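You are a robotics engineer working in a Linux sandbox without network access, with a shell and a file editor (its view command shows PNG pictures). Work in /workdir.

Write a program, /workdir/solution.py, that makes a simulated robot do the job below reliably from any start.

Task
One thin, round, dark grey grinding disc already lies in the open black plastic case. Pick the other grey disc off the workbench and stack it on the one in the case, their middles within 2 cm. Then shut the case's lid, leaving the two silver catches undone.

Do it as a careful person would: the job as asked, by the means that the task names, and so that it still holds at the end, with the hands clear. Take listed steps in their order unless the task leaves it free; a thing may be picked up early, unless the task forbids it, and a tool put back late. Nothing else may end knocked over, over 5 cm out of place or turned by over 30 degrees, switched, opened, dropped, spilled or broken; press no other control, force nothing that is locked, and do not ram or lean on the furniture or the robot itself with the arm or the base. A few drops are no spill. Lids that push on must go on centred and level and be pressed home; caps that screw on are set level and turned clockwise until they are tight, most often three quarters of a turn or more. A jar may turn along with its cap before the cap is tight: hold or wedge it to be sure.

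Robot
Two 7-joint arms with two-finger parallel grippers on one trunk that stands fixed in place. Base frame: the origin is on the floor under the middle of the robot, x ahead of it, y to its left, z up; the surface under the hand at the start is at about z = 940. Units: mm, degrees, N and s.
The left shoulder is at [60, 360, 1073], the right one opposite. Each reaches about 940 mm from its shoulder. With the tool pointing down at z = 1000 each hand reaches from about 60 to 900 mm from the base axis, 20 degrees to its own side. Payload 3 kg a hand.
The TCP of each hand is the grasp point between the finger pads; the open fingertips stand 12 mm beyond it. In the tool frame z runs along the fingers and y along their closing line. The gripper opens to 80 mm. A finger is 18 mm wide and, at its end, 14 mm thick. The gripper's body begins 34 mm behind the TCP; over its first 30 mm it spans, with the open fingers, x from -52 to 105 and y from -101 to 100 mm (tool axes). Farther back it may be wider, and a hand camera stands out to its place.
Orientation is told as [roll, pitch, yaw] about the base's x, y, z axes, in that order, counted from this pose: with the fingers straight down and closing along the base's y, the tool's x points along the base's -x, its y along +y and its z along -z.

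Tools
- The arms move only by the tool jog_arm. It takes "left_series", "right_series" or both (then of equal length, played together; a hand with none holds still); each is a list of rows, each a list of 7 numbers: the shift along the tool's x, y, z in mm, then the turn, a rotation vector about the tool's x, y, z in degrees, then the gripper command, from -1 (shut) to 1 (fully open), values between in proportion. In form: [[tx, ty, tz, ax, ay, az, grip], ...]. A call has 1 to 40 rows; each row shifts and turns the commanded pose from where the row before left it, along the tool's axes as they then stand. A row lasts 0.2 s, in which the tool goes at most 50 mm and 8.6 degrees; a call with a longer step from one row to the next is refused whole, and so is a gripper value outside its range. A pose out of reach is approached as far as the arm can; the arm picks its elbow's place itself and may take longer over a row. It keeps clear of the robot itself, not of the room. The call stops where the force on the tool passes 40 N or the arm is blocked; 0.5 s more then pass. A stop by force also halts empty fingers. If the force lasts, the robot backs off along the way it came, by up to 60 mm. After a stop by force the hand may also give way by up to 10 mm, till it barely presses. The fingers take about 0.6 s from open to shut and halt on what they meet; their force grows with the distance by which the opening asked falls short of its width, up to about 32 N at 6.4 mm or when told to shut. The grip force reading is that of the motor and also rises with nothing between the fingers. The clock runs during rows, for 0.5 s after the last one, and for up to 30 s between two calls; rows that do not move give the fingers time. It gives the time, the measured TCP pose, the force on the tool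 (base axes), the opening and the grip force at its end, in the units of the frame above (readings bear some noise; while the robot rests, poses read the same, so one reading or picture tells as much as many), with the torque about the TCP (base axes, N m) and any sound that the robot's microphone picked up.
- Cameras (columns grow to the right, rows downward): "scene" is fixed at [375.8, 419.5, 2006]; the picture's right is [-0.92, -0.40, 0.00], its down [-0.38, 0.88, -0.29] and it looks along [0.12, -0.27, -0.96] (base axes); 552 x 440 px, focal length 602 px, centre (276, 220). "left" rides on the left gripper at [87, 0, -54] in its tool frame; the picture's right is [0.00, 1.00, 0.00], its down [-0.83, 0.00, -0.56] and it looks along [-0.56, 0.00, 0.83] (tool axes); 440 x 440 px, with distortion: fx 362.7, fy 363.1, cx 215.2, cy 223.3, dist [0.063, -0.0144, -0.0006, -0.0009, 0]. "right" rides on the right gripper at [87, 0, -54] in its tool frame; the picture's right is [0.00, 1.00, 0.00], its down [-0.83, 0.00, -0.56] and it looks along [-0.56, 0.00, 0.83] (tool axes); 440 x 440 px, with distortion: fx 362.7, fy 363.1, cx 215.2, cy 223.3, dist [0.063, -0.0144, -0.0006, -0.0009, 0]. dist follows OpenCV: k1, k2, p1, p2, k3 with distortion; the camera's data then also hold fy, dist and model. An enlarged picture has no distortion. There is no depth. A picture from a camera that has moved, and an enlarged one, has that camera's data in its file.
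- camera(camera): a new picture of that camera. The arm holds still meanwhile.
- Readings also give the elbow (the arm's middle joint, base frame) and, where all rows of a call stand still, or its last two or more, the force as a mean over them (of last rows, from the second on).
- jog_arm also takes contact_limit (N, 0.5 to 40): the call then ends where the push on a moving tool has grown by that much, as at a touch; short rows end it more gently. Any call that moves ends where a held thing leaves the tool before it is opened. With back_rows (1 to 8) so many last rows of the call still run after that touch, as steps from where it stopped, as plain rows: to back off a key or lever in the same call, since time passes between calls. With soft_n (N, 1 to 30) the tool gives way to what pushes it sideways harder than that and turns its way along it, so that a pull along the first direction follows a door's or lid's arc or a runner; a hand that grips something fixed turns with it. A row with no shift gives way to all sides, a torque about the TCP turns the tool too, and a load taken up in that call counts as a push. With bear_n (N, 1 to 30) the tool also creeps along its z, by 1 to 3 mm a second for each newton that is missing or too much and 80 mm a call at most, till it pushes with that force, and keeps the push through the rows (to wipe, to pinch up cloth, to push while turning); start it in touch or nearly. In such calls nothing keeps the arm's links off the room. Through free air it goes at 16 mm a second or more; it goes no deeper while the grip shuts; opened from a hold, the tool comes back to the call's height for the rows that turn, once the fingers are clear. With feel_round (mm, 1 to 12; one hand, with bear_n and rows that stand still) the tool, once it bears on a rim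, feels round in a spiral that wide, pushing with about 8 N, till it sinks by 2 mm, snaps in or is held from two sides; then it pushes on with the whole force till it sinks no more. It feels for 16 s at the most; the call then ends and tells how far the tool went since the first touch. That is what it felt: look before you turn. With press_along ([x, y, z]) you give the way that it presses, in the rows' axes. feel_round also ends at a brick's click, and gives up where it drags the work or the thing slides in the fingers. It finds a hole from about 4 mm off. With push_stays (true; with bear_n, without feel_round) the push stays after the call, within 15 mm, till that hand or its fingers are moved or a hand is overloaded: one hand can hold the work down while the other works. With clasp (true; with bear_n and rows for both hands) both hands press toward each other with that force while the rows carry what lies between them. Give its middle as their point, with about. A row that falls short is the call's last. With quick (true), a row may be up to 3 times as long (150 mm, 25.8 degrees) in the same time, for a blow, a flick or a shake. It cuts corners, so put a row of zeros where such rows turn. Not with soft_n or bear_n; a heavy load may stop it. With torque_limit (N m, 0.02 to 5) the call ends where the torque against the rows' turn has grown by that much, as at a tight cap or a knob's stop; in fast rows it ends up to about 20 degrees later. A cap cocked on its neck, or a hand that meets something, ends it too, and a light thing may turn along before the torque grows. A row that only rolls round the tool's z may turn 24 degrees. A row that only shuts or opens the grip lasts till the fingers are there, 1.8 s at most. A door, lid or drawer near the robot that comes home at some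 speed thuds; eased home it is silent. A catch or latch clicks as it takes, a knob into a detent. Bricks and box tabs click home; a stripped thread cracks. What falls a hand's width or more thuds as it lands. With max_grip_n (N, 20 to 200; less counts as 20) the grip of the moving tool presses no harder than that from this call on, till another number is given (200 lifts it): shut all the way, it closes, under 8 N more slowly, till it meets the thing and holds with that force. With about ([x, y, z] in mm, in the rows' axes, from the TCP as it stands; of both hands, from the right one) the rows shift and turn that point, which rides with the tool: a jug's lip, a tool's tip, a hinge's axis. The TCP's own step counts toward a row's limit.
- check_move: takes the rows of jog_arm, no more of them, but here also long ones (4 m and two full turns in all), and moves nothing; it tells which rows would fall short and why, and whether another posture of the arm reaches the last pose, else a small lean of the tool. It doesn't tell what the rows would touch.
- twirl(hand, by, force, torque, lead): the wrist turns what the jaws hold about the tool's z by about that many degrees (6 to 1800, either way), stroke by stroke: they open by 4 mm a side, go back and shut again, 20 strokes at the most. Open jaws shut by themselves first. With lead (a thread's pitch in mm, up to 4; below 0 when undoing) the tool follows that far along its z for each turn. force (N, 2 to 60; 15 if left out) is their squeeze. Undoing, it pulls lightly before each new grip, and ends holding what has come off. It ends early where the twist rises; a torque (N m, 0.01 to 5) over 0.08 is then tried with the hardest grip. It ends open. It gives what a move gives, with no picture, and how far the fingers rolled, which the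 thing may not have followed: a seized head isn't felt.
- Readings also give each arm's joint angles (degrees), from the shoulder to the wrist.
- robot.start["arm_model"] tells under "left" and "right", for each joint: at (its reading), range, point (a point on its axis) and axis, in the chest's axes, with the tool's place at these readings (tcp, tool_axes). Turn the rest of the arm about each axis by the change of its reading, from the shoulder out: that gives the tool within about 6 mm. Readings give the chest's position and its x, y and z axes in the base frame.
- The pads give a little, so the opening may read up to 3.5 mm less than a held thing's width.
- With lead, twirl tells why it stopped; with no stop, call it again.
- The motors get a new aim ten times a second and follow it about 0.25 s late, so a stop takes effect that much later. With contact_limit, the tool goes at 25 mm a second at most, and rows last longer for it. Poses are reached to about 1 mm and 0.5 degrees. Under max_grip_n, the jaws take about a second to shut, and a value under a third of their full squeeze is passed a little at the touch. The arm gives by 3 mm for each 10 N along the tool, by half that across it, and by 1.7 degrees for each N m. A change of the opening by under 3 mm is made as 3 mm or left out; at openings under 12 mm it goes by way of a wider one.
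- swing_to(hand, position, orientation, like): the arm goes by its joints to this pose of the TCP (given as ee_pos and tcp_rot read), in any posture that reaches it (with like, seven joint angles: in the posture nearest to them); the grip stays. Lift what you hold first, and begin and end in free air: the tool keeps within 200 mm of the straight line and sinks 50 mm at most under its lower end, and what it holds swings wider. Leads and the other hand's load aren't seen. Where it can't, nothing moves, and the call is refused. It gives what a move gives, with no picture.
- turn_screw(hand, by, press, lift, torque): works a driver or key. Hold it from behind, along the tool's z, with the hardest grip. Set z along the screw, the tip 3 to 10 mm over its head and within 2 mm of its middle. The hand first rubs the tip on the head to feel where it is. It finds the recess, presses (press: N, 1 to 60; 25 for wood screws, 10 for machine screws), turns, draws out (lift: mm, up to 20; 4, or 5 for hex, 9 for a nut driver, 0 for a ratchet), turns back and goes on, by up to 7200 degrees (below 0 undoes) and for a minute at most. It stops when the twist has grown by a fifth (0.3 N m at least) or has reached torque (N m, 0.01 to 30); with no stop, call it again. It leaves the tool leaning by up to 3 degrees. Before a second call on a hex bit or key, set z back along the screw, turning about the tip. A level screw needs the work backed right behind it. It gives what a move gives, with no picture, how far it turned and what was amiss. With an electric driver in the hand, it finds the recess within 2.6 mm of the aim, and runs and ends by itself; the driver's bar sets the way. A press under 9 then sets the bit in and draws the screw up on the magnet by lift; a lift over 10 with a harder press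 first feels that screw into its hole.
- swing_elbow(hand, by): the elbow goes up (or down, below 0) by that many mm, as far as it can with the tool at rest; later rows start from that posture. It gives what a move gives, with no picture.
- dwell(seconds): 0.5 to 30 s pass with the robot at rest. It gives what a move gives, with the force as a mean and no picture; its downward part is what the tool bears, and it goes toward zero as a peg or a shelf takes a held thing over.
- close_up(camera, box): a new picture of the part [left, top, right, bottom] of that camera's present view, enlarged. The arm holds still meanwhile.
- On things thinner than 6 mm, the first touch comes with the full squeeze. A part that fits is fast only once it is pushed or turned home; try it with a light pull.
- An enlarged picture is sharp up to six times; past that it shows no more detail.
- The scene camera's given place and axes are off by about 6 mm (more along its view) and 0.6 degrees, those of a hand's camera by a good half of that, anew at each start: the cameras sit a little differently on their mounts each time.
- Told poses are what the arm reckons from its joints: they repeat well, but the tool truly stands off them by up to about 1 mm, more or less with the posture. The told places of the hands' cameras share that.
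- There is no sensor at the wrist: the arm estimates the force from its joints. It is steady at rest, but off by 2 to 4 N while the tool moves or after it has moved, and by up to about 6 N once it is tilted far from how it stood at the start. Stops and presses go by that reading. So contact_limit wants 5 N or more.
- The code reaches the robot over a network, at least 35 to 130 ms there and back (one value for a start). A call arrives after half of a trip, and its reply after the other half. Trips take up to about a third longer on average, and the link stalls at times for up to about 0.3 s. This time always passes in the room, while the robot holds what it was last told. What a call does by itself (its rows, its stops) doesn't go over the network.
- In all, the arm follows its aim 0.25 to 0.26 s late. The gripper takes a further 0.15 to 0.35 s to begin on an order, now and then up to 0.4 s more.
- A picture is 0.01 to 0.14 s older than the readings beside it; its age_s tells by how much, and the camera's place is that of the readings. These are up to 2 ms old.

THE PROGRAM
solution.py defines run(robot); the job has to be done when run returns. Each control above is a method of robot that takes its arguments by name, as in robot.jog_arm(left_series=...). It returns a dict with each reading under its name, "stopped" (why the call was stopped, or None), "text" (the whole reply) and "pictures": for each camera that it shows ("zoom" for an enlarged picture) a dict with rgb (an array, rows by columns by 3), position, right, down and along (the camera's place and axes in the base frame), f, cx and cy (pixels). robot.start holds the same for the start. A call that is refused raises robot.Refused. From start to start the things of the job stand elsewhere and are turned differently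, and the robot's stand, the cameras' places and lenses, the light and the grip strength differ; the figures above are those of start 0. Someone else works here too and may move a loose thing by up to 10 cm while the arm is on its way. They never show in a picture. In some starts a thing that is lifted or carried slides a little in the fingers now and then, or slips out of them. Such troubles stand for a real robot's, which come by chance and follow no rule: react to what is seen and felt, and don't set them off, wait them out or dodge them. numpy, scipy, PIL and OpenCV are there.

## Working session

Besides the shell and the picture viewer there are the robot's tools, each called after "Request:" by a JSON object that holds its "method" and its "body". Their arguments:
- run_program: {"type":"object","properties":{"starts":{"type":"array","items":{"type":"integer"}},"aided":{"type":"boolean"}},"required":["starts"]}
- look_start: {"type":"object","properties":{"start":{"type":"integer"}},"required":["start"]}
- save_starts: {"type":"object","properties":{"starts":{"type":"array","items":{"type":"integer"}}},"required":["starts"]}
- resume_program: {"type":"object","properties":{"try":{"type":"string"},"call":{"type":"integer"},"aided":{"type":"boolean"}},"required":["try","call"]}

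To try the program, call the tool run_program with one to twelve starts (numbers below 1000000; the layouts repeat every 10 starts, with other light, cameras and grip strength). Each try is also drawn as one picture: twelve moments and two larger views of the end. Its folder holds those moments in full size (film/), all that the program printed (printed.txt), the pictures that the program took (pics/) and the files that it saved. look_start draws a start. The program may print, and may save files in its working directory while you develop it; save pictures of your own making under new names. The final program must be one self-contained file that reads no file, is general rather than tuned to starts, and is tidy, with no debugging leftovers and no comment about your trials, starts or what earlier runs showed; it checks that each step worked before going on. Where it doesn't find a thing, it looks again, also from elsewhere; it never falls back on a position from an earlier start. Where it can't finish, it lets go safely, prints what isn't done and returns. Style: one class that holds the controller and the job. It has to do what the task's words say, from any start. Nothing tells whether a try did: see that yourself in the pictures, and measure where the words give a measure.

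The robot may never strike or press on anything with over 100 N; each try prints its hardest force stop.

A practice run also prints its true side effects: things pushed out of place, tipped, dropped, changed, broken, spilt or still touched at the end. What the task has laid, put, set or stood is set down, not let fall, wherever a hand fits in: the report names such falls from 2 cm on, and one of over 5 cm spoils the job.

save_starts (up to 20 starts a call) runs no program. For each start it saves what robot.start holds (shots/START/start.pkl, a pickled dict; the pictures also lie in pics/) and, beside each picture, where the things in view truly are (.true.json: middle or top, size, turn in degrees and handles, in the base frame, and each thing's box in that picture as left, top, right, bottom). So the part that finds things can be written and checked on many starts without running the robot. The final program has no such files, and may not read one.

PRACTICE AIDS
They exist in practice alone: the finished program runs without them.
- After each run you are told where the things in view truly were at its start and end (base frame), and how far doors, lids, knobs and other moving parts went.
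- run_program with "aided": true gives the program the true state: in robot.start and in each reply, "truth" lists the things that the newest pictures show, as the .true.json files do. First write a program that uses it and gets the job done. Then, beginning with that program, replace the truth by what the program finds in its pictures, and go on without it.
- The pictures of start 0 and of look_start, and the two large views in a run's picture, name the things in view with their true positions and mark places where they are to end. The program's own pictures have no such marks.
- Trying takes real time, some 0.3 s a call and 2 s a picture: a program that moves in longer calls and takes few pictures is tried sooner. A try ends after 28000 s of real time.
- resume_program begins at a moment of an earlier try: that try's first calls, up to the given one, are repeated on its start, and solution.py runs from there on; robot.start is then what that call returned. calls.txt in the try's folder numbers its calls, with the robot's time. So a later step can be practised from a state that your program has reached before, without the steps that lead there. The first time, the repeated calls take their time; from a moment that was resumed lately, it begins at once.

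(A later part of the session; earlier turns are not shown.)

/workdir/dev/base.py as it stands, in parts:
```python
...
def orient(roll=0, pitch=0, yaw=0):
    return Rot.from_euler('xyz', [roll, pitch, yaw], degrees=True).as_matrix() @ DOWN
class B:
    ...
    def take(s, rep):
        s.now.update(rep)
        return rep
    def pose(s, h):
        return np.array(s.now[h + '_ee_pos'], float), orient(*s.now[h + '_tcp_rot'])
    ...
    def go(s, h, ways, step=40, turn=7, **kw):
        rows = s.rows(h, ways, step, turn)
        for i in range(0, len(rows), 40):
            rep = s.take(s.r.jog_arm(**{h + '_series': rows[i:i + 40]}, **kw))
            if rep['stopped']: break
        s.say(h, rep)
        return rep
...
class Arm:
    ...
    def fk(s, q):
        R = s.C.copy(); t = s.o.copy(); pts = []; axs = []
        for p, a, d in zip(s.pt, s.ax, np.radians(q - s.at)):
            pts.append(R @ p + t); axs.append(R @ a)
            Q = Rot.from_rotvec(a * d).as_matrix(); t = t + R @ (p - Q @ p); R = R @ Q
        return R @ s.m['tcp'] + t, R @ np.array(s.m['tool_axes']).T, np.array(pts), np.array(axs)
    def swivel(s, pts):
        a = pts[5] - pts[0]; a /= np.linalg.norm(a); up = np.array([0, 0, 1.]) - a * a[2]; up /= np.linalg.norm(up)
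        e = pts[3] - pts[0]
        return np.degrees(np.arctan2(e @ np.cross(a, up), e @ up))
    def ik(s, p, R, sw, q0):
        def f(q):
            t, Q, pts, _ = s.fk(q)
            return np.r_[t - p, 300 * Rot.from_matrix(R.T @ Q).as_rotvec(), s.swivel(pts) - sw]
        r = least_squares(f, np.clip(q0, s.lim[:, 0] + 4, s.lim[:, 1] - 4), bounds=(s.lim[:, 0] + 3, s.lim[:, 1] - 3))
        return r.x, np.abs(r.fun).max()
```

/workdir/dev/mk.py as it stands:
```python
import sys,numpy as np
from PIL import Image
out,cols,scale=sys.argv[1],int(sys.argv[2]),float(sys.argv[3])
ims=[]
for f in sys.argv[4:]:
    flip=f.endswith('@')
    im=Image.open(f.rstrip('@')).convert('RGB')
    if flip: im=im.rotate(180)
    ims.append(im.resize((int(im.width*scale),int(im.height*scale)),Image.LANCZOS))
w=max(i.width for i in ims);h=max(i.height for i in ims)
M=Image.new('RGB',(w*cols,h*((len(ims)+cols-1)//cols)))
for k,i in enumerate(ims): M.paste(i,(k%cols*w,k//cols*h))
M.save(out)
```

View /workdir/v.png

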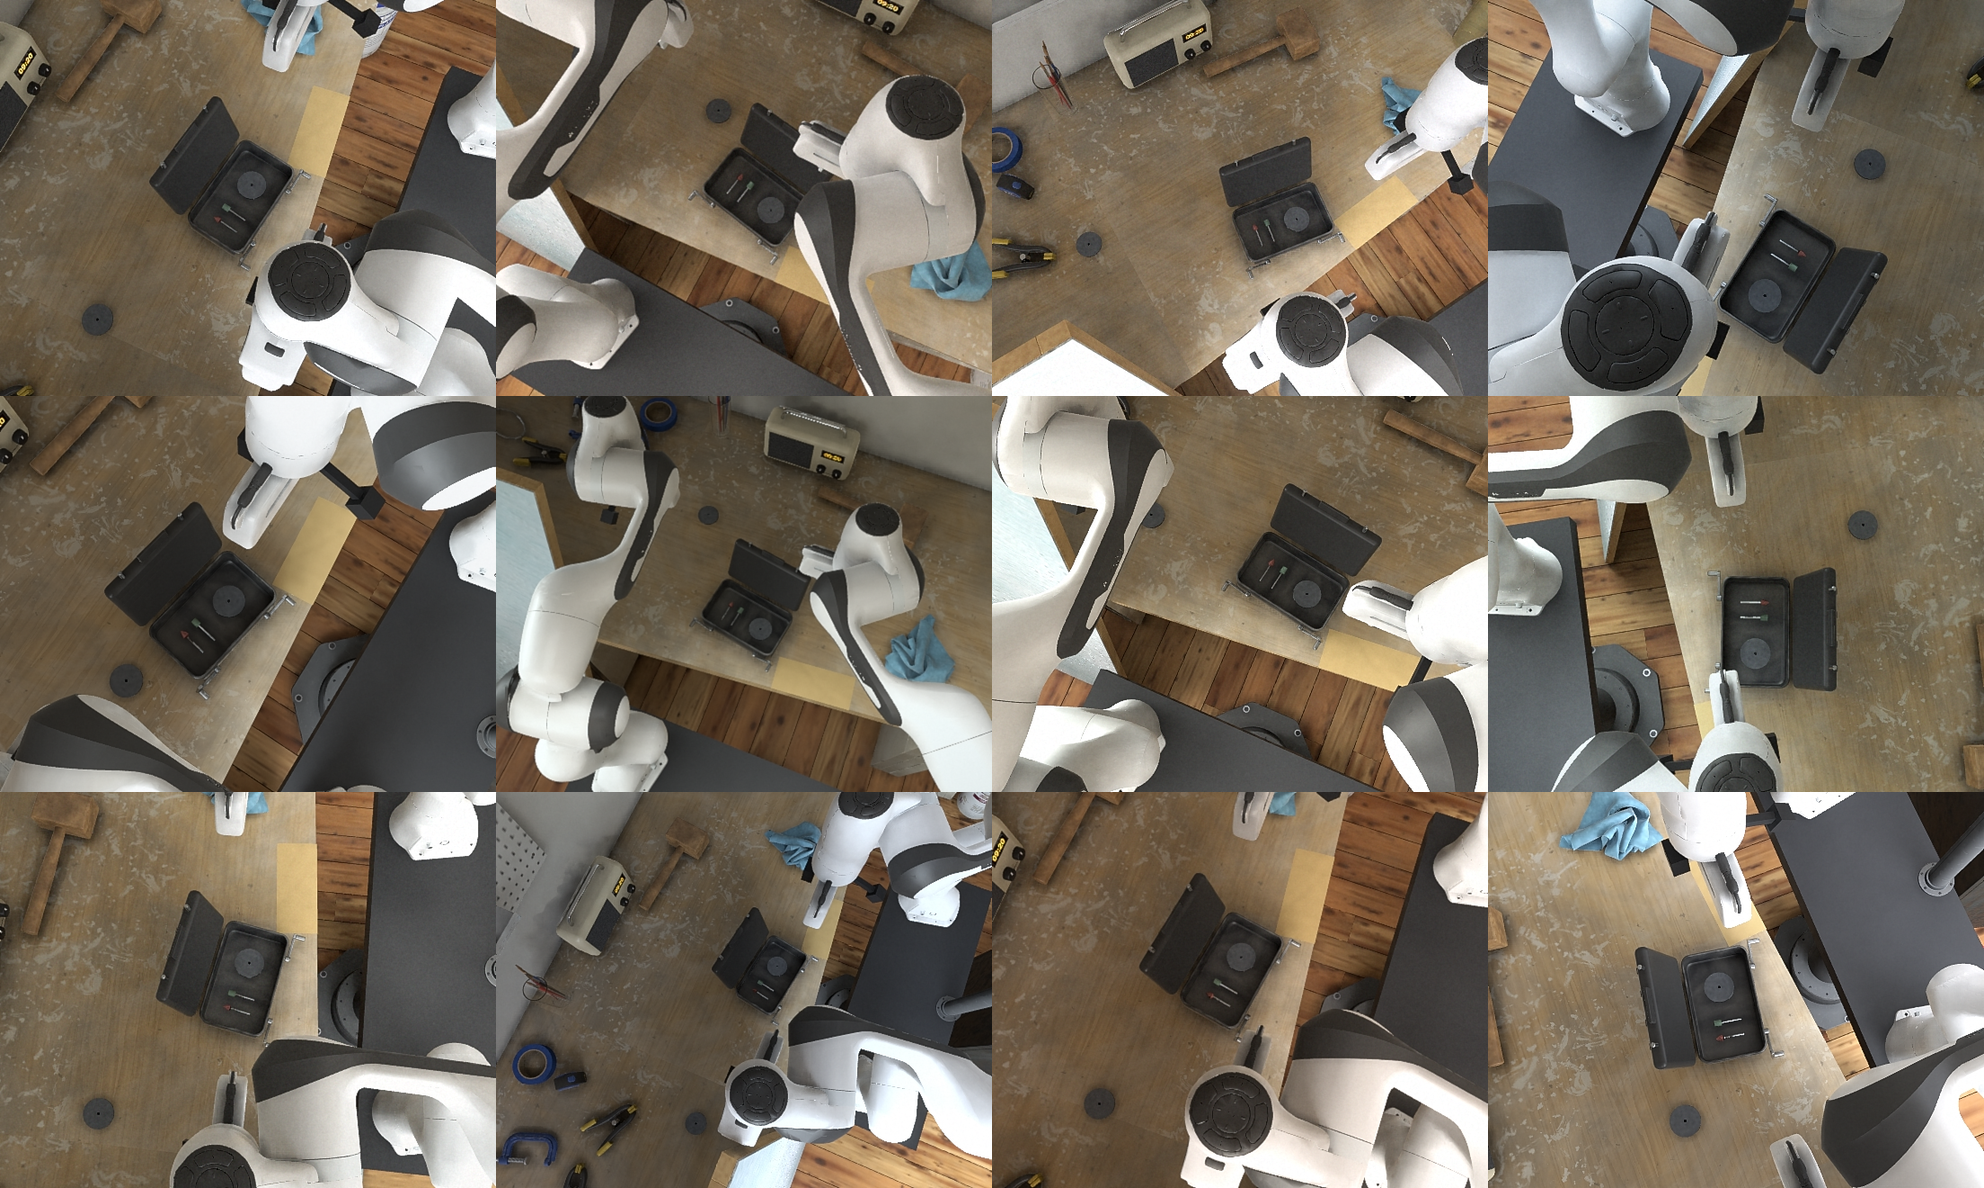

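```bash
cd /workdir; cat > dev/post.py <<'E'
import sys; sys.path.insert(0,'dev')
from base import *
st=pickle.load(open('shots/9/start.pkl','rb'))
A=Arm(st,'left'); print(A.lim.tolist())
for i in range(20):
    s=pickle.load(open(f'shots/{i}/start.pkl','rb')); a=Arm(s,'left'); q=np.array(s['left_joint angles'])
    print(i,s['left_ee_pos'],s['left_tcp_rot'],round(a.swivel(a.fk(q)[2])),'R',s['right_ee_pos'],s['right_tcp_rot'],s['chest position'])
def canvas_dist(P,case):
    o=np.array([320,540,940.])+[case[0]-500,case[1]-135,0]; t=np.array([138,0,496.]); L=np.linalg.norm(t); t/=L; n=np.array([t[2],0,-t[0]])
    d=P-o; a=d@t; y=d[:,1]; k=d@n
    return np.sqrt(np.maximum(a-L,0)**2+np.maximum(-y,0)**2+np.maximum(np.maximum(k,-30-k),0)**2)
def clear(q,case):
    t,R,pts,ax=A.fk(q)
    seg=lambda a,b:a+np.linspace(0,1,12)[:,None]*(b-a)
    out=[]
    out.append(canvas_dist(seg(pts[1],pts[3]),case).min()-75)
    out.append(canvas_dist(seg(pts[3],pts[5]),case).min()-75)
    out.append(min(canvas_dist(pts[5]+np.array([[-1],[1]])*ax[5]*50,case).min()-55, canvas_dist(seg(t-R[:,2]*100,t-R[:,2]*280),case).min()-50))
    out.append(canvas_dist(np.array([t+R@[x,y,z] for x in(-52,105) for y in(-100,100) for z in (-34,-100)]),case).min())
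    return np.round(out)
for case,d in [((450,185),(489,652)),((550,185),(750,594)),((500,135),(528,480)),((450,85),(480,560)),((550,185),(570,660)),((550,135),(803,317)),((500,135),(660,464)),((450,135),(521,316))]:
    print(case,d)
    for sw in (20,45,60,75,90):
        row=[]
        for z in (952,1050):
            q,e=A.ik(np.array([*d,z]),orient(0,0,-10),sw,np.array([-60,-40,50,130,30,80,-20.]))
            row.append((clear(q,case).tolist(),round(e,1)))
        print('  ',sw,row,q.round(),A.fk(q)[2][3].round())
E
python dev/post.py
```

```text
[[-164.0, 164.0], [-99.0, 99.0], [-164.0, 164.0], [6.0, 174.0], [-164.0, 164.0], [-33.0, 179.0], [-209.0, 119.0]]
0 [343.8, 342.6, 1270.0] [0.0, 0.0, 0.1] -2 R [484.0, -35.4, 1327.9] [0.0, 0.0, 0.0] [-0.1, -0.1, 1073.2]
1 [528.2, 388.5, 1333.7] [0.0, 0.0, -0.1] -1 R [485.2, -7.7, 1278.6] [0.0, 0.0, -0.1] [-0.0, 0.1, 1072.9]
2 [340.8, 345.2, 1277.9] [0.0, -0.1, 0.0] 4 R [484.8, -8.1, 1275.6] [0.0, 0.0, 0.0] [0.0, -0.1, 1073.1]
3 [454.6, 311.1, 1332.9] [0.0, -0.1, 0.1] 3 R [409.3, -32.4, 1357.6] [0.0, 0.1, -0.1] [0.0, -0.2, 1073.2]
4 [464.5, 445.7, 1283.4] [-0.1, 0.0, 0.1] -3 R [410.2, 10.1, 1347.5] [0.0, 0.0, 0.0] [0.1, -0.0, 1072.9]
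5 [505.9, 461.2, 1309.4] [0.0, 0.0, 0.0] -1 R [484.8, -15.0, 1271.0] [0.0, 0.0, 0.0] [0.1, 0.2, 1073.0]
6 [494.1, 457.0, 1272.0] [0.0, 0.1, -0.1] -1 R [409.3, -31.1, 1341.4] [0.0, 0.0, 0.0] [-0.1, -0.2, 1073.0]
7 [526.4, 366.1, 1343.6] [0.0, -0.1, 0.0] -1 R [484.1, -28.2, 1271.2] [0.1, -0.1, 0.1] [-0.0, -0.1, 1073.0]
8 [441.3, 435.7, 1272.6] [0.0, 0.0, 0.0] -4 R [479.8, -69.3, 1326.3] [0.1, 0.1, 0.0] [-0.1, -0.1, 1073.1]
9 [393.7, 477.0, 1276.2] [0.1, -0.1, -0.1] -5 R [406.4, 60.1, 1301.7] [0.0, -0.1, -0.1] [0.0, 0.0, 1073.0]
10 [408.3, 382.0, 1285.5] [0.0, 0.0, -0.1] -6 R [517.5, -72.3, 1281.3] [0.0, 0.0, 0.0] [0.2, 0.1, 1072.9]
11 [456.3, 454.9, 1334.9] [0.0, 0.0, 0.0] -4 R [410.7, 6.9, 1308.0] [0.0, 0.1, 0.0] [0.1, 0.1, 1073.1]
12 [418.3, 437.3, 1310.4] [0.0, 0.0, 0.0] -5 R [546.7, -9.7, 1259.1] [0.0, 0.0, -0.1] [0.0, -0.1, 1073.2]
13 [550.2, 395.9, 1292.6] [0.0, 0.0, -0.1] -1 R [476.4, -93.0, 1338.9] [0.0, 0.0, -0.1] [0.1, -0.2, 1073.0]
14 [485.6, 406.1, 1311.9] [0.0, 0.0, 0.0] -2 R [410.4, 2.3, 1310.2] [0.0, 0.0, 0.0] [-0.2, 0.0, 1073.0]
15 [405.9, 422.6, 1342.3] [0.0, 0.0, 0.1] -8 R [484.9, -14.0, 1270.9] [0.0, 0.0, 0.0] [0.0, 0.1, 1072.9]
16 [327.5, 358.1, 1259.2] [0.0, -0.1, -0.1] -3 R [484.6, 19.0, 1305.8] [0.0, 0.0, 0.0] [-0.0, -0.2, 1073.0]
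17 [497.7, 379.9, 1282.9] [0.0, -0.1, -0.1] -2 R [558.5, -35.2, 1267.7] [0.0, 0.0, 0.0] [0.0, 0.1, 1072.9]
18 [408.7, 348.6, 1302.8] [0.0, 0.0, 0.0] -1 R [408.6, -43.3, 1362.2] [0.0, 0.1, 0.0] [0.0, -0.1, 1073.2]
19 [437.0, 517.7, 1274.1] [0.0, 0.0, -0.1] -2 R [404.7, 67.0, 1281.8] [0.1, 0.0, 0.1] [-0.1, 0.1, 1073.2]
(450, 185) (489, 652)
   20 [([217.0, -1.0, 8.0, 67.0], np.float64(0.0)), ([235.0, -21.0, -20.0, 42.0], np.float64(0.0))] [-116.  -19.   77.  125.   21.   61.  -60.] [ 170.  319. 1378.]
   45 [([234.0, 40.0, 23.0, 67.0], np.float64(0.0)), ([235.0, 11.0, -8.0, 42.0], np.float64(0.0))] [-126.  -42.   80.  123.   43.   72.  -76.] [ 242.  246. 1319.]
   60 [([234.0, 52.0, 30.0, 67.0], np.float64(0.0)), ([235.0, 25.0, -0.0, 42.0], np.float64(0.0))] [-130.  -55.   78.  122.   54.   81.  -82.] [ 281.  220. 1268.]
   75 [([233.0, 62.0, 36.0, 67.0], np.float64(0.0)), ([233.0, 35.0, 7.0, 42.0], np.float64(0.0))] [-134.  -69.   74.  120.   64.   92.  -88.] [ 315.  208. 1209.]
   90 [([230.0, 67.0, 39.0, 67.0], np.float64(0.0)), ([229.0, 41.0, 13.0, 42.0], np.float64(0.0))] [-138.  -82.   70.  120.   72.  103.  -91.] [ 342.  212. 1147.]
(550, 185) (750, 594)
   20 [([148.0, 59.0, 155.0, 233.0], np.float64(0.0)), ([153.0, 45.0, 129.0, 208.0], np.float64(0.0))] [  2.  39. -32.  71.  20.  76. -38.] [ 314.  392. 1276.]
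   45 [([189.0, 97.0, 157.0, 233.0], np.float64(0.0)), ([182.0, 78.0, 130.0, 208.0], np.float64(0.0))] [ 18.  51. -61.  69.  43.  83. -48.] [ 339.  346. 1242.]
   60 [([207.0, 113.0, 160.0, 233.0], np.float64(0.0)), ([192.0, 92.0, 132.0, 208.0], np.float64(0.0))] [ 22.  59. -75.  68.  56.  89. -52.] [ 352.  330. 1215.]
   75 [([214.0, 125.0, 161.0, 233.0], np.float64(0.0)), ([197.0, 102.0, 133.0, 208.0], np.float64(0.0))] [ 23.  68. -88.  67.  69.  96. -55.] [ 364.  321. 1186.]
   90 [([214.0, 131.0, 162.0, 233.0], np.float64(0.0)), ([196.0, 108.0, 134.0, 208.0], np.float64(0.0))] [ 22.  77. -99.  66.  82. 104. -56.] [ 374.  320. 1155.]
(500, 135) (528, 480)
   20 [([238.0, 55.0, 27.0, 87.0], np.float64(0.0)), ([238.0, 38.0, 9.0, 61.0], np.float64(0.0))] [-79. -21.  61. 132.  21.  60. -40.] [ 117.  273. 1383.]
   45 [([238.0, 81.0, 55.0, 87.0], np.float64(0.0)), ([238.0, 62.0, 37.0, 61.0], np.float64(0.0))] [-97. -42.  73. 130.  43.  71. -57.] [ 163.  176. 1322.]
   60 [([238.0, 90.0, 66.0, 87.0], np.float64(0.0)), ([238.0, 71.0, 50.0, 61.0], np.float64(0.0))] [-103.  -56.   73.  128.   53.   81.  -64.] [ 194.  136. 1270.]
   75 [([238.0, 96.0, 73.0, 87.0], np.float64(0.0)), ([238.0, 79.0, 59.0, 61.0], np.float64(0.0))] [-108.  -69.   71.  127.   62.   91.  -69.] [ 224.  113. 1209.]
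   90 [([238.0, 99.0, 77.0, 87.0], np.float64(0.0)), ([238.0, 84.0, 63.0, 61.0], np.float64(0.0))] [-114.  -82.   68.  126.   71.  103.  -73.] [ 254.  107. 1145.]
(450, 85) (480, 560)
   20 [([170.0, -33.0, -5.0, 57.0], np.float64(0.0)), ([170.0, -49.0, -33.0, 31.0], np.float64(0.0))] [-83. -22.  54. 135.  21.  60. -52.] [ 118.  277. 1384.]
   45 [([170.0, 9.0, 7.0, 57.0], np.float64(0.0)), ([170.0, -17.0, -23.0, 31.0], np.float64(0.0))] [-104.  -43.   69.  133.   43.   71.  -68.] [ 183.  190. 1323.]
   60 [([170.0, 27.0, 13.0, 57.0], np.float64(0.0)), ([170.0, -1.0, -17.0, 31.0], np.float64(0.0))] [-111.  -56.   71.  132.   53.   81.  -75.] [ 222.  156. 1270.]
   75 [([169.0, 37.0, 18.0, 57.0], np.float64(0.0)), ([170.0, 11.0, -11.0, 31.0], np.float64(0.0))] [-117.  -70.   70.  130.   62.   91.  -81.] [ 258.  138. 1209.]
   90 [([167.0, 44.0, 21.0, 57.0], np.float64(0.0)), ([166.0, 21.0, -6.0, 31.0], np.float64(0.0))] [-122.  -83.   67.  129.   70.  103.  -85.] [ 289.  138. 1144.]
(550, 185) (570, 660)
   20 [([223.0, -32.0, -14.0, 47.0], np.float64(0.0)), ([255.0, -51.0, -41.0, 23.0], np.float64(0.0))] [ 32.  20. -68. 110.  21.  64. -55.] [ 218.  352. 1359.]
   45 [([256.0, 4.0, -3.0, 47.0], np.float64(0.0)), ([270.0, -22.0, -32.0, 23.0], np.float64(0.0))] [ 40.  42. -86. 108.  44.  74. -69.] [ 277.  283. 1305.]
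   60 [([266.0, 17.0, 3.0, 47.0], np.float64(0.0)), ([272.0, -10.0, -27.0, 23.0], np.float64(0.0))] [ 40.  55. -93. 107.  55.  83. -75.] [ 309.  258. 1258.]
   75 [([266.0, 25.0, 7.0, 47.0], np.float64(0.0)), ([267.0, -0.0, -22.0, 23.0], np.float64(0.0))] [  38.   68. -100.  106.   66.   93.  -80.] [ 336.  246. 1206.]
   90 [([261.0, 30.0, 9.0, 47.0], np.float64(0.0)), ([256.0, 6.0, -19.0, 23.0], np.float64(0.0))] [-145.  -80.   74.  105.   76.  103.  -83.] [ 357.  247. 1151.]
(550, 135) (803, 317)
   20 [([190.0, 170.0, 271.0, 322.0], np.float64(0.0)), ([185.0, 161.0, 248.0, 298.0], np.float64(0.0))] [-159.  -42.  151.   64.   20.   78.  -15.] [ 323.  301. 1258.]
   45 [([228.0, 210.0, 276.0, 322.0], np.float64(0.0)), ([218.0, 194.0, 253.0, 298.0], np.float64(0.0))] [-145.  -53.  121.   62.   43.   85.  -24.] [ 328.  257. 1229.]
   60 [([237.0, 226.0, 279.0, 322.0], np.float64(0.0)), ([226.0, 208.0, 256.0, 298.0], np.float64(0.0))] [-141.  -61.  107.   61.   57.   91.  -28.] [ 333.  240. 1206.]
   75 [([240.0, 236.0, 282.0, 322.0], np.float64(0.0)), ([229.0, 216.0, 259.0, 298.0], np.float64(0.0))] [-139.  -69.   94.   60.   70.   97.  -30.] [ 339.  229. 1181.]
   90 [([238.0, 241.0, 283.0, 322.0], np.float64(0.0)), ([226.0, 221.0, 260.0, 298.0], np.float64(0.0))] [-140.  -77.   82.   60.   83.  104.  -31.] [ 346.  226. 1156.]
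(500, 135) (660, 464)
   20 [([203.0, 96.0, 130.0, 215.0], np.float64(0.0)), ([221.0, 84.0, 105.0, 188.0], np.float64(0.0))] [ 45.  22. -61. 106.  21.  65. -34.] [ 220.  303. 1352.]
   45 [([233.0, 143.0, 143.0, 215.0], np.float64(0.0)), ([236.0, 124.0, 117.0, 188.0], np.float64(0.0))] [-123.  -42.   97.  104.   44.   75.  -48.] [ 249.  220. 1300.]
   60 [([235.0, 161.0, 150.0, 215.0], np.float64(0.0)), ([236.0, 140.0, 124.0, 188.0], np.float64(0.0))] [-123.  -55.   89.  103.   56.   83.  -53.] [ 269.  187. 1255.]
   75 [([234.0, 171.0, 154.0, 215.0], np.float64(0.0)), ([234.0, 152.0, 130.0, 188.0], np.float64(0.0))] [-124.  -68.   82.  102.   66.   93.  -58.] [ 288.  167. 1205.]
   90 [([232.0, 178.0, 157.0, 215.0], np.float64(0.0)), ([231.0, 159.0, 134.0, 188.0], np.float64(0.0))] [-127.  -80.   74.  101.   77.  103.  -61.] [ 307.  161. 1152.]
(450, 135) (521, 316)
   20 [([200.0, 182.0, 162.0, 168.0], np.float64(0.0)), ([200.0, 172.0, 147.0, 148.0], np.float64(0.0))] [-51. -22.  54. 136.  21.  60. -21.] [  65.  259. 1384.]
   45 [([200.0, 217.0, 189.0, 168.0], np.float64(0.0)), ([200.0, 201.0, 173.0, 148.0], np.float64(0.0))] [-73. -43.  69. 133.  43.  71. -37.] [  76.  151. 1323.]
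   60 [([200.0, 227.0, 199.0, 168.0], np.float64(0.0)), ([200.0, 212.0, 185.0, 148.0], np.float64(0.0))] [-80. -57.  71. 132.  53.  81. -44.] [  92.  102. 1270.]
   75 [([200.0, 233.0, 207.0, 168.0], np.float64(0.0)), ([200.0, 220.0, 195.0, 148.0], np.float64(0.0))] [-85. -70.  70. 131.  62.  91. -50.] [ 114.   68. 1209.]
   90 [([200.0, 236.0, 211.0, 168.0], np.float64(0.0)), ([200.0, 227.0, 203.0, 148.0], np.float64(0.0))] [-91. -83.  67. 130.  69. 103. -54.] [ 141.   52. 1143.]
```

```bash
cd /workdir; cat > dev/e7.py <<'E'
def run(robot):
    b = B(robot); b.say = lambda h, rep: None
    A = Arm(robot.start, 'left')
    T = lambda n: [t for t in b.now['truth'] if t['name'] == n][0]
    c = np.array(T('bit case')['centre']) * [1, 1, 0]; Z = np.array([0, 0, 1.])
    def log(tag, rep):
        q = np.array(b.now['left_joint angles'])
        print(tag, 't', rep['clock'], rep['left_ee_pos'], 'F', rep['left_ft_force'], 'q', q.round(), 'sw', round(A.swivel(A.fk(q)[2])), (rep['stopped'] or '')[:60])
    p, R = b.pose('right')
    b.go('right', [([p[0], -300, p[2]], R)])
    R = orient(0, 0, -10)
    def swing(p, sw):
        q, e = A.ik(np.array(p, float), R, sw, np.array([-100, -60, 70, 130, 55, 85, -60.]))
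        log('swing', b.take(robot.swing_to(hand='left', position=list(map(float, p)), orientation=[0, 0, -10], like=list(map(float, q)))))
    p, _ = b.pose('left')
    log('in', b.go('left', [([p[0] + 30, p[1] - 130, p[2]], R)]))
    swing(c + [-20, 0, 1190], 65); b.take(robot.camera(camera='left')); b.take(robot.camera(camera='scene'))
    log('side', b.go('left', [(c + [60, 270, 1190], R)]))
    swing(c + [60, 300, 1020], 70)
    log('go', b.go('left', [([489, 652, 1000], R)], step=5, contact_limit=10)); b.take(robot.camera(camera='left')); b.take(robot.camera(camera='scene'))
    log('up', b.go('left', [([489, 652, 1200], R)], step=5, contact_limit=10)); b.take(robot.camera(camera='scene'))
    log('down', b.go('left', [([489, 652, 1000], R)], step=20))
    log('left', b.go('left', [([450, 760, 1000], R)], step=4, contact_limit=10)); b.take(robot.camera(camera='scene'))
    log('back', b.go('left', [(c + [60, 300, 1020], R)]))
E
cat dev/base.py dev/e7.py > solution.py
```

```text
(no output)
```

Request:
{"method": "run_program", "body": {"starts": [9], "aided": true}}

```text
start 9: the program ran to its end; ended at 38 s after 16 calls; force stops 0; side effects: none; picture: runs/009_start9/film.png
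truly, at the start (base frame, mm): grinding disc middle [489.0, 652.0, 942.0], turned -89.0 degrees; grinding disc middle [445.0, 145.0, 946.0], turned 180.0 degrees; bit case lid middle [550.0, 167.0, 1054.0], turned to 110.0 degrees (shut 0.0, open 110.0); right catch of the bit case middle [358.0, 98.0, 970.0], turned to 70.0 degrees (shut 0.0, open 70.0); left catch of the bit case middle [394.0, 298.0, 970.0], turned to 70.0 degrees (shut 0.0, open 70.0); bit case middle [450.0, 185.0, 967.0], turned -100.0 degrees; brown paper middle [362.0, -30.0, 941.0], its own corners [[396.0, 73.0, 940.0], [311.0, 66.0, 940.0], [328.0, -133.0, 940.0], [413.0, -126.0, 940.0]], 100% lying open; grinding point middle [454.0, 215.0, 951.0], turned -10.0 degrees; grinding point middle [459.0, 244.0, 951.0], turned -10.0 degrees
truly, at the end (base frame, mm): grinding disc middle [480.0, 715.0, 942.0], turned -91.0 degrees; bit case lid middle [550.0, 167.0, 1054.0], turned to 110.0 degrees (shut 0.0, open 110.0); left catch of the bit case middle [394.0, 298.0, 970.0], turned to 70.0 degrees (shut 0.0, open 70.0); grinding point middle [459.0, 244.0, 951.0], turned -10.0 degrees; bit case middle [450.0, 185.0, 967.0], turned -100.0 degrees; spring clamp middle [719.0, 728.0, 952.0], turned -120.0 degrees; rag middle [521.0, -247.0, 954.0], its own corners [[530.0, -226.0, 941.0], [438.0, -197.0, 941.0], [527.0, -355.0, 941.0], [650.0, -260.0, 941.0]], 27% lying open; tape measure middle [860.0, 680.0, 973.0], turned -140.0 degrees; squeeze bottle middle [625.0, -520.0, 1060.0], turned 180.0 degrees
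truly, parts that move: bit case lid turns from 0 (shut) to 110 (open) degrees: 110 at the start, 110 to 110 on the way, 110 at the end; right catch of the bit case turns from 0 (shut) to 70 (open) degrees: 70 at the start, 70 to 70 on the way, 70 at the end; left catch of the bit case turns from 0 (shut) to 70 (open) degrees: 70 at the start, 70 to 70 on the way, 70 at the end
in t 4.0 [424.0, 347.2, 1275.8] F [-1.5, -0.9, 1.0] q [ -5. -33.   5. 120.   2.  93. -11.] sw 5 
swing t 6.1 [429.7, 184.5, 1189.7] F [0.4, -0.1, -0.5] q [-50. -55.  50. 125.  39.  95. -21.] sw 60 
side t 8.5 [510.6, 455.2, 1190.6] F [0.2, -0.1, 1.6] q [-72. -30.  48. 120.  23.  82. -41.] sw 30 
swing t 10.2 [510.0, 485.2, 1019.7] F [1.2, -0.6, 1.0] q [-104.  -61.   74.  133.   59.   81.  -68.] sw 64 
go t 17.6 [487.4, 651.4, 1000.4] F [1.3, 0.0, 1.7] q [-130.  -54.   84.  125.   57.   75.  -83.] sw 58 
up t 26.4 [489.3, 649.9, 1199.6] F [1.3, 0.8, 1.4] q [-130.  -48.   67.  106.   43.   96.  -77.] sw 58 
down t 29.1 [487.8, 653.3, 999.9] F [0.5, -0.5, -0.3] q [-131.  -54.   84.  125.   56.   75.  -83.] sw 57 
left t 35.5 [450.3, 759.6, 1000.5] F [-0.4, 0.2, 0.4] q [-149.  -51.   90.  118.   55.   73.  -92.] sw 54 
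back t 37.8 [510.4, 484.8, 1020.4] F [0.4, -0.7, -0.4] q [-104.  -61.   74.  133.   59.   81.  -68.] sw 65
```

```bash
cd /workdir; ls runs/009_start9/pics runs/009_start9/film; python dev/mk.py v.png 3 1 $(ls runs/009_start9/pics/*.png | tail -6)
```

```text
runs/009_start9/film:
00_0s.png
01_6s.png
02_6s.png
03_6s.png
04_18s.png
05_18s.png
06_26s.png
07_27s.png
08_36s.png
09_36s.png
10_36s.png
11_38s.png

runs/009_start9/pics:
000_left.json
000_left.png
000_right.json
000_right.png
000_scene.json
000_scene.png
005_left.json
005_left.png
006_scene.json
006_scene.png
011_left.json
011_left.png
012_scene.json
012_scene.png
015_scene.json
015_scene.png
019_scene.json
019_scene.png
```

View /workdir/v.png

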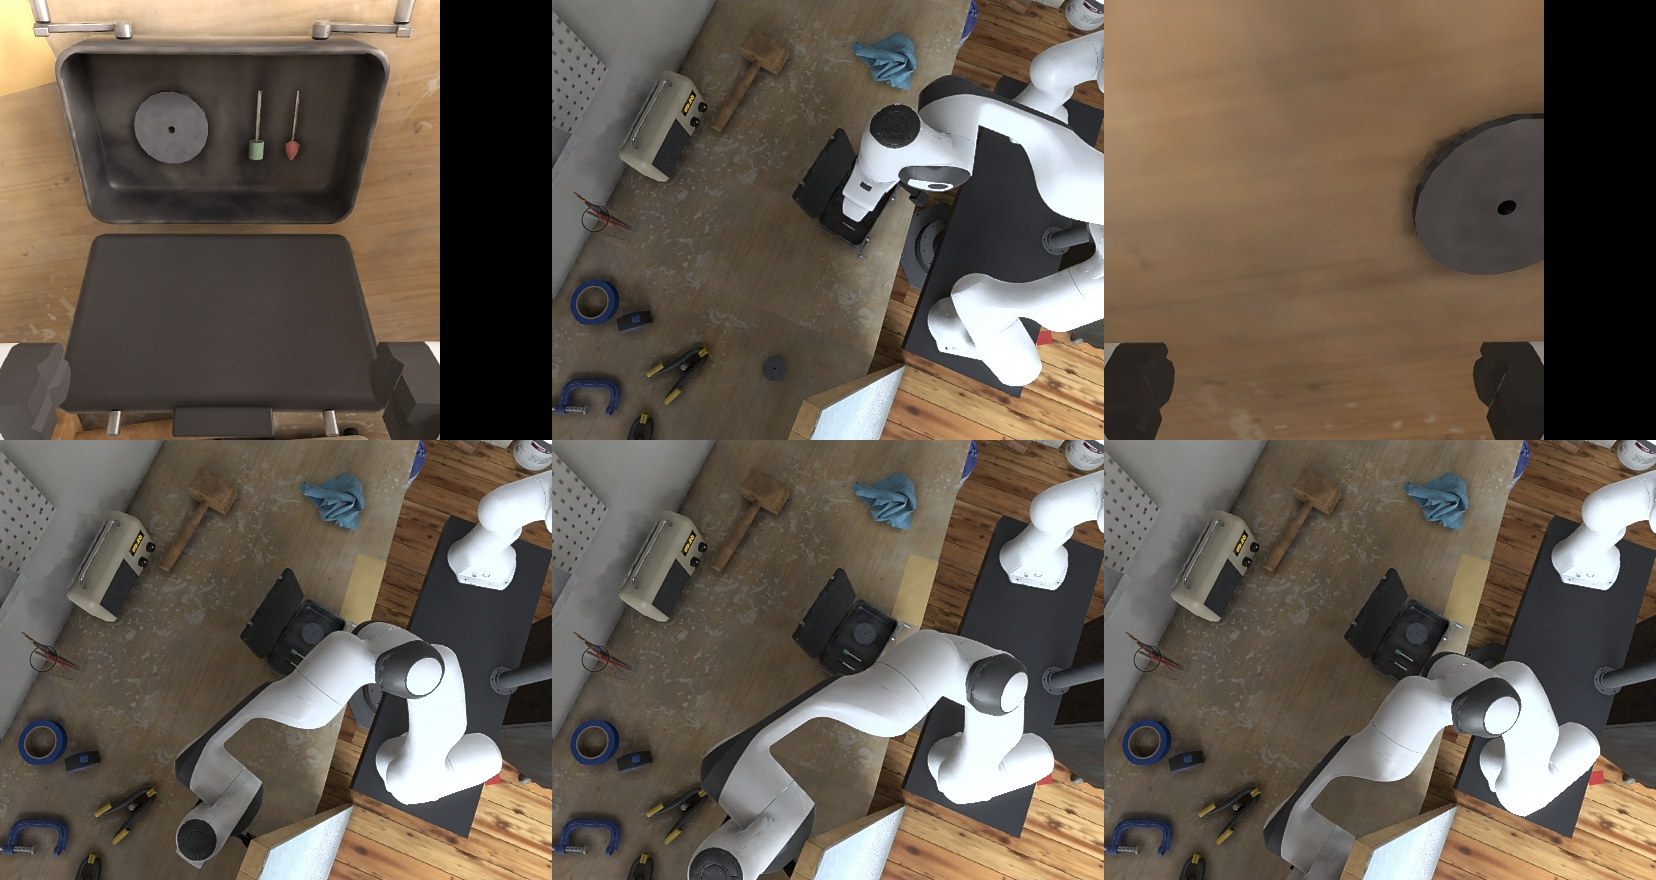

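View /workdir/runs/009_start9/film.png

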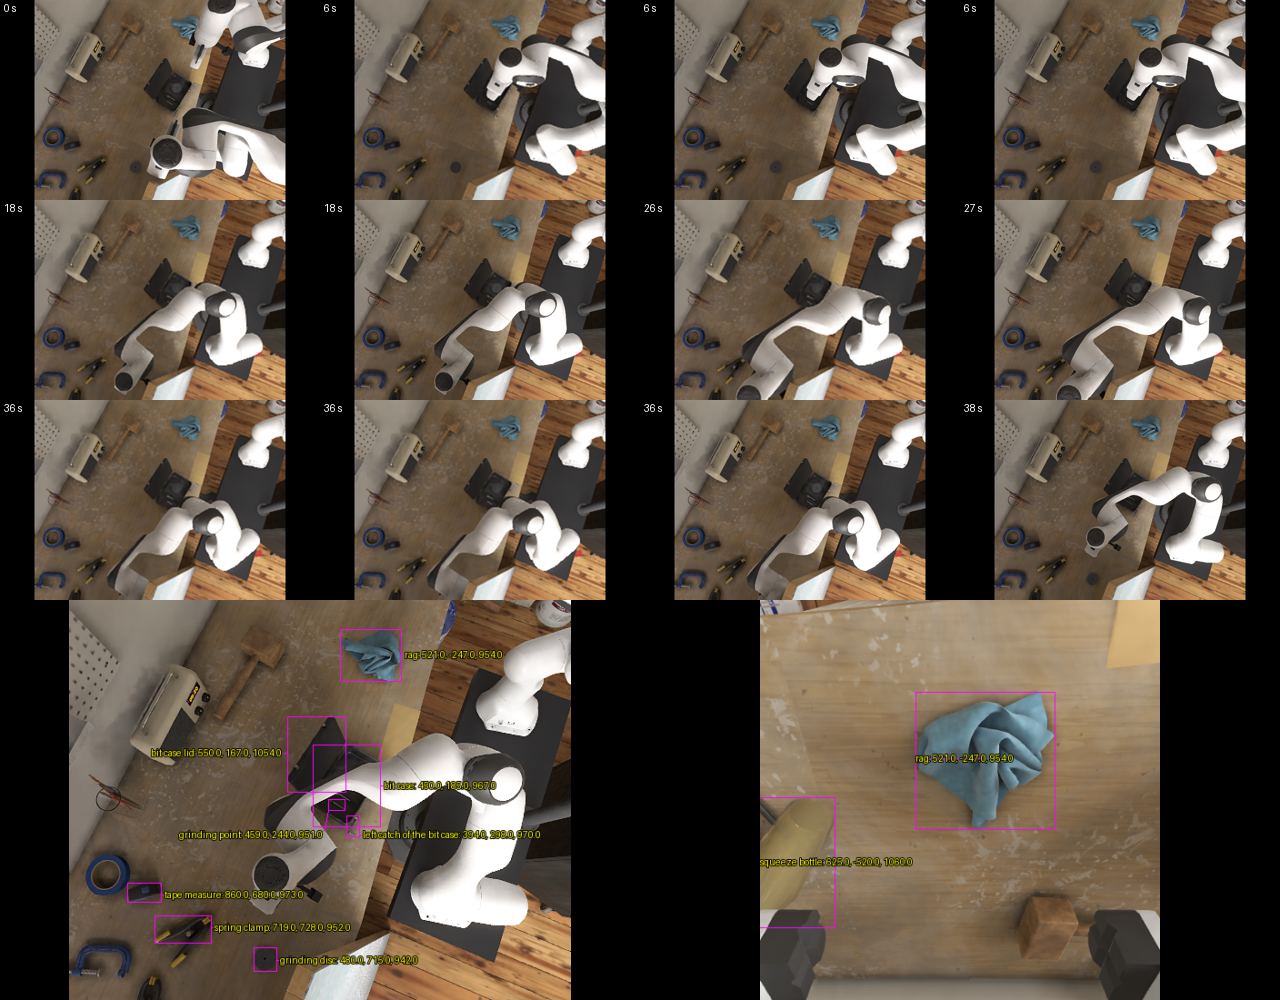

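```bash
cd /workdir; cat > dev/e8.py <<'E'
def run(robot):
    b = B(robot); b.say = lambda h, rep: None
    A = Arm(robot.start, 'left')
    T = lambda n: [t for t in b.now['truth'] if t['name'] == n]
    c = np.array(T('bit case')[0]['centre']) * [1, 1, 0]; Z = np.array([0, 0, 1.])
    U = np.array([np.sin(np.radians(10)), np.cos(np.radians(10)), 0]); V = np.array([U[1], -U[0], 0])
    P = lambda u, v, z: c + U * u + V * v + Z * z
    def log(tag, rep):
        p = b.pose('left')[0]
        print(tag, 't', rep['clock'], np.round([(p - c) @ U, (p - c) @ V, p[2]], 1), 'F', rep['left_ft_force'], 'T', rep['left_wrist_torque'], T('bit case')[0]['centre'], (rep['stopped'] or '')[:60])
    p, R = b.pose('right')
    b.go('right', [([p[0], -300, p[2]], R)])
    R = orient(0, 0, -10); b.grip['left'] = -1
    log('over', b.go('left', [(P(0, -20, 1190), R)])); b.take(robot.camera(camera='left'))
    for u, v in ((45, -42), (-45, -44), (5, -40), (5, 0), (82, 0)):
        b.go('left', [(P(u, v, 1020), R), (P(u, v, 968), R)], step=15)
        log('probe', b.go('left', [(P(u, v, 950), R)], step=1, contact_limit=7))
        b.go('left', [(P(u, v, 1020), R)], step=15)
    # side reach of the body: lowered beside the case, moved toward its end wall
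    for yaw, v in ((-10, 0), (-100, -50), (-55, -20)):
        R = orient(0, 0, yaw)
        b.go('left', [(P(250, 0, 1020), b.pose('left')[1]), (P(250, v, 1020), R), (P(240, v, 954), R)], step=15)
        p = b.pose('left')[0]
        for u in range(240, 110, -3):
            rep = b.go('left', [(P(u, v, 954), R)], step=3)
            cc = np.array(T('bit case')[0]['centre']) * [1, 1, 0]
            if np.linalg.norm(cc - c) > 1.2: break
        log('side %d' % yaw, rep); c = cc
        b.go('left', [(P(250, v, 960), R), (P(250, v, 1020), R)], step=15)
E
cat dev/base.py dev/e8.py > solution.py
```

```text
(no output)
```

Request:
{"method": "run_program", "body": {"starts": [7], "aided": true}}

```text
start 7: the program ran to its end; ended at 110 s after 84 calls; force stops 0; side effects: none; picture: runs/010_start7/film.png
truly, at the start (base frame, mm): grinding disc middle [803.0, 317.0, 942.0], turned 131.0 degrees; grinding disc middle [545.0, 95.0, 946.0], turned 180.0 degrees; bit case lid middle [649.0, 117.0, 1054.0], turned to 110.0 degrees (shut 0.0, open 110.0); right catch of the bit case middle [458.0, 48.0, 970.0], turned to 70.0 degrees (shut 0.0, open 70.0); brown paper middle [462.0, -80.0, 941.0], its own corners [[496.0, 23.0, 940.0], [411.0, 16.0, 940.0], [428.0, -183.0, 940.0], [513.0, -176.0, 940.0]], 100% lying open; bit case middle [550.0, 135.0, 967.0], turned -100.0 degrees; grinding point middle [554.0, 165.0, 951.0], turned -10.0 degrees; left catch of the bit case middle [494.0, 248.0, 970.0], turned to 70.0 degrees (shut 0.0, open 70.0); grinding point middle [559.0, 194.0, 951.0], turned -10.0 degrees; rag middle [621.0, -297.0, 954.0], its own corners [[630.0, -276.0, 941.0], [539.0, -247.0, 941.0], [627.0, -404.0,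 941.0], [750.0, -310.0, 941.0]], 27% lying open
truly, at the end (base frame, mm): grinding disc middle [803.0, 317.0, 942.0], turned 131.0 degrees; grinding disc middle [548.0, 90.0, 946.0], turned -178.0 degrees; bit case lid middle [651.0, 117.0, 1054.0], turned to 110.0 degrees (shut 0.0, open 110.0); left catch of the bit case middle [492.0, 243.0, 970.0], turned to 70.0 degrees (shut 0.0, open 70.0); grinding point middle [559.0, 190.0, 951.0], turned -8.0 degrees; grinding point middle [554.0, 161.0, 951.0], turned -8.0 degrees; bit case middle [552.0, 131.0, 967.0], turned -98.0 degrees; rag middle [621.0, -297.0, 954.0], its own corners [[630.0, -276.0, 941.0], [539.0, -247.0, 941.0], [627.0, -404.0, 941.0], [750.0, -310.0, 941.0]], 27% lying open; right catch of the bit case middle [462.0, 42.0, 970.0], turned to 70.0 degrees (shut 0.0, open 70.0); brown paper middle [462.0, -80.0, 941.0], its own corners [[496.0, 23.0, 940.0], [411.0, 16.0, 940.0], [428.0, -183.0, 940.0], [513.0, -176.0, 940.0]], 100% lying open; squeeze bottle middle [725.0, -570.0, 1060.0], turned -180.0 degrees
truly, parts that move: bit case lid turns from 0 (shut) to 110 (open) degrees: 110 at the start, 110 to 110 on the way, 110 at the end; right catch of the bit case turns from 0 (shut) to 70 (open) degrees: 70 at the start, 70 to 70 on the way, 70 at the end; left catch of the bit case turns from 0 (shut) to 70 (open) degrees: 70 at the start, 69.6 to 70 on the way, 70 at the end
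over t 3.9 [ 3.0000e-01 -1.9600e+01  1.1899e+03] F [1.2, 1.4, -0.1] T [-0.05, 0.09, -0.14] [550.0, 135.0, 967.0] 
probe t 11.0 [ 44.7 -41.3 960. ] F [0.2, -0.7, -0.7] T [0.02, -0.01, -0.22] [550.0, 135.0, 967.0] stopped in row 14 (left hand): the force on the tool changed
probe t 18.2 [-44.8 -43.2 960. ] F [-0.7, 0.6, 1.6] T [-0.15, 0.04, -0.04] [550.0, 135.0, 967.0] stopped in row 13 (left hand): the force on the tool changed
probe t 25.6 [  4.  -39.9 955.8] F [0.3, 1.1, 0.7] T [-0.06, 0.08, -0.02] [550.0, 135.0, 967.0] stopped in row 16 (left hand): the force on the tool changed
probe t 32.9 [4.900e+00 8.000e-01 9.562e+02] F [-0.9, 0.0, 1.0] T [-0.03, 0.01, -0.09] [550.0, 135.0, 967.0] stopped in row 16 (left hand): the force on the tool changed
probe t 38.7 [8.120e+01 6.000e-01 9.671e+02] F [-0.6, -1.0, -0.5] T [0.01, -0.15, -0.18] [551.0, 139.0, 967.0] stopped in row 6 (left hand): the force on the tool changed 
side -10 t 44.9 [ 2.395e+02 -2.000e-01  9.532e+02] F [-0.3, 1.2, -0.9] T [-0.06, 0.14, -0.02] [551.0, 139.0, 967.0] 
side -100 t 84.4 [125.5 -49.8 954. ] F [-0.4, 2.6, 0.0] T [-0.16, 0.13, -0.26] [551.0, 135.0, 967.0] 
side -55 t 108.0 [183.2 -20.5 954.1] F [-0.7, 2.7, 2.1] T [-0.29, 0.19, -0.24] [552.0, 131.0, 967.0]
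```

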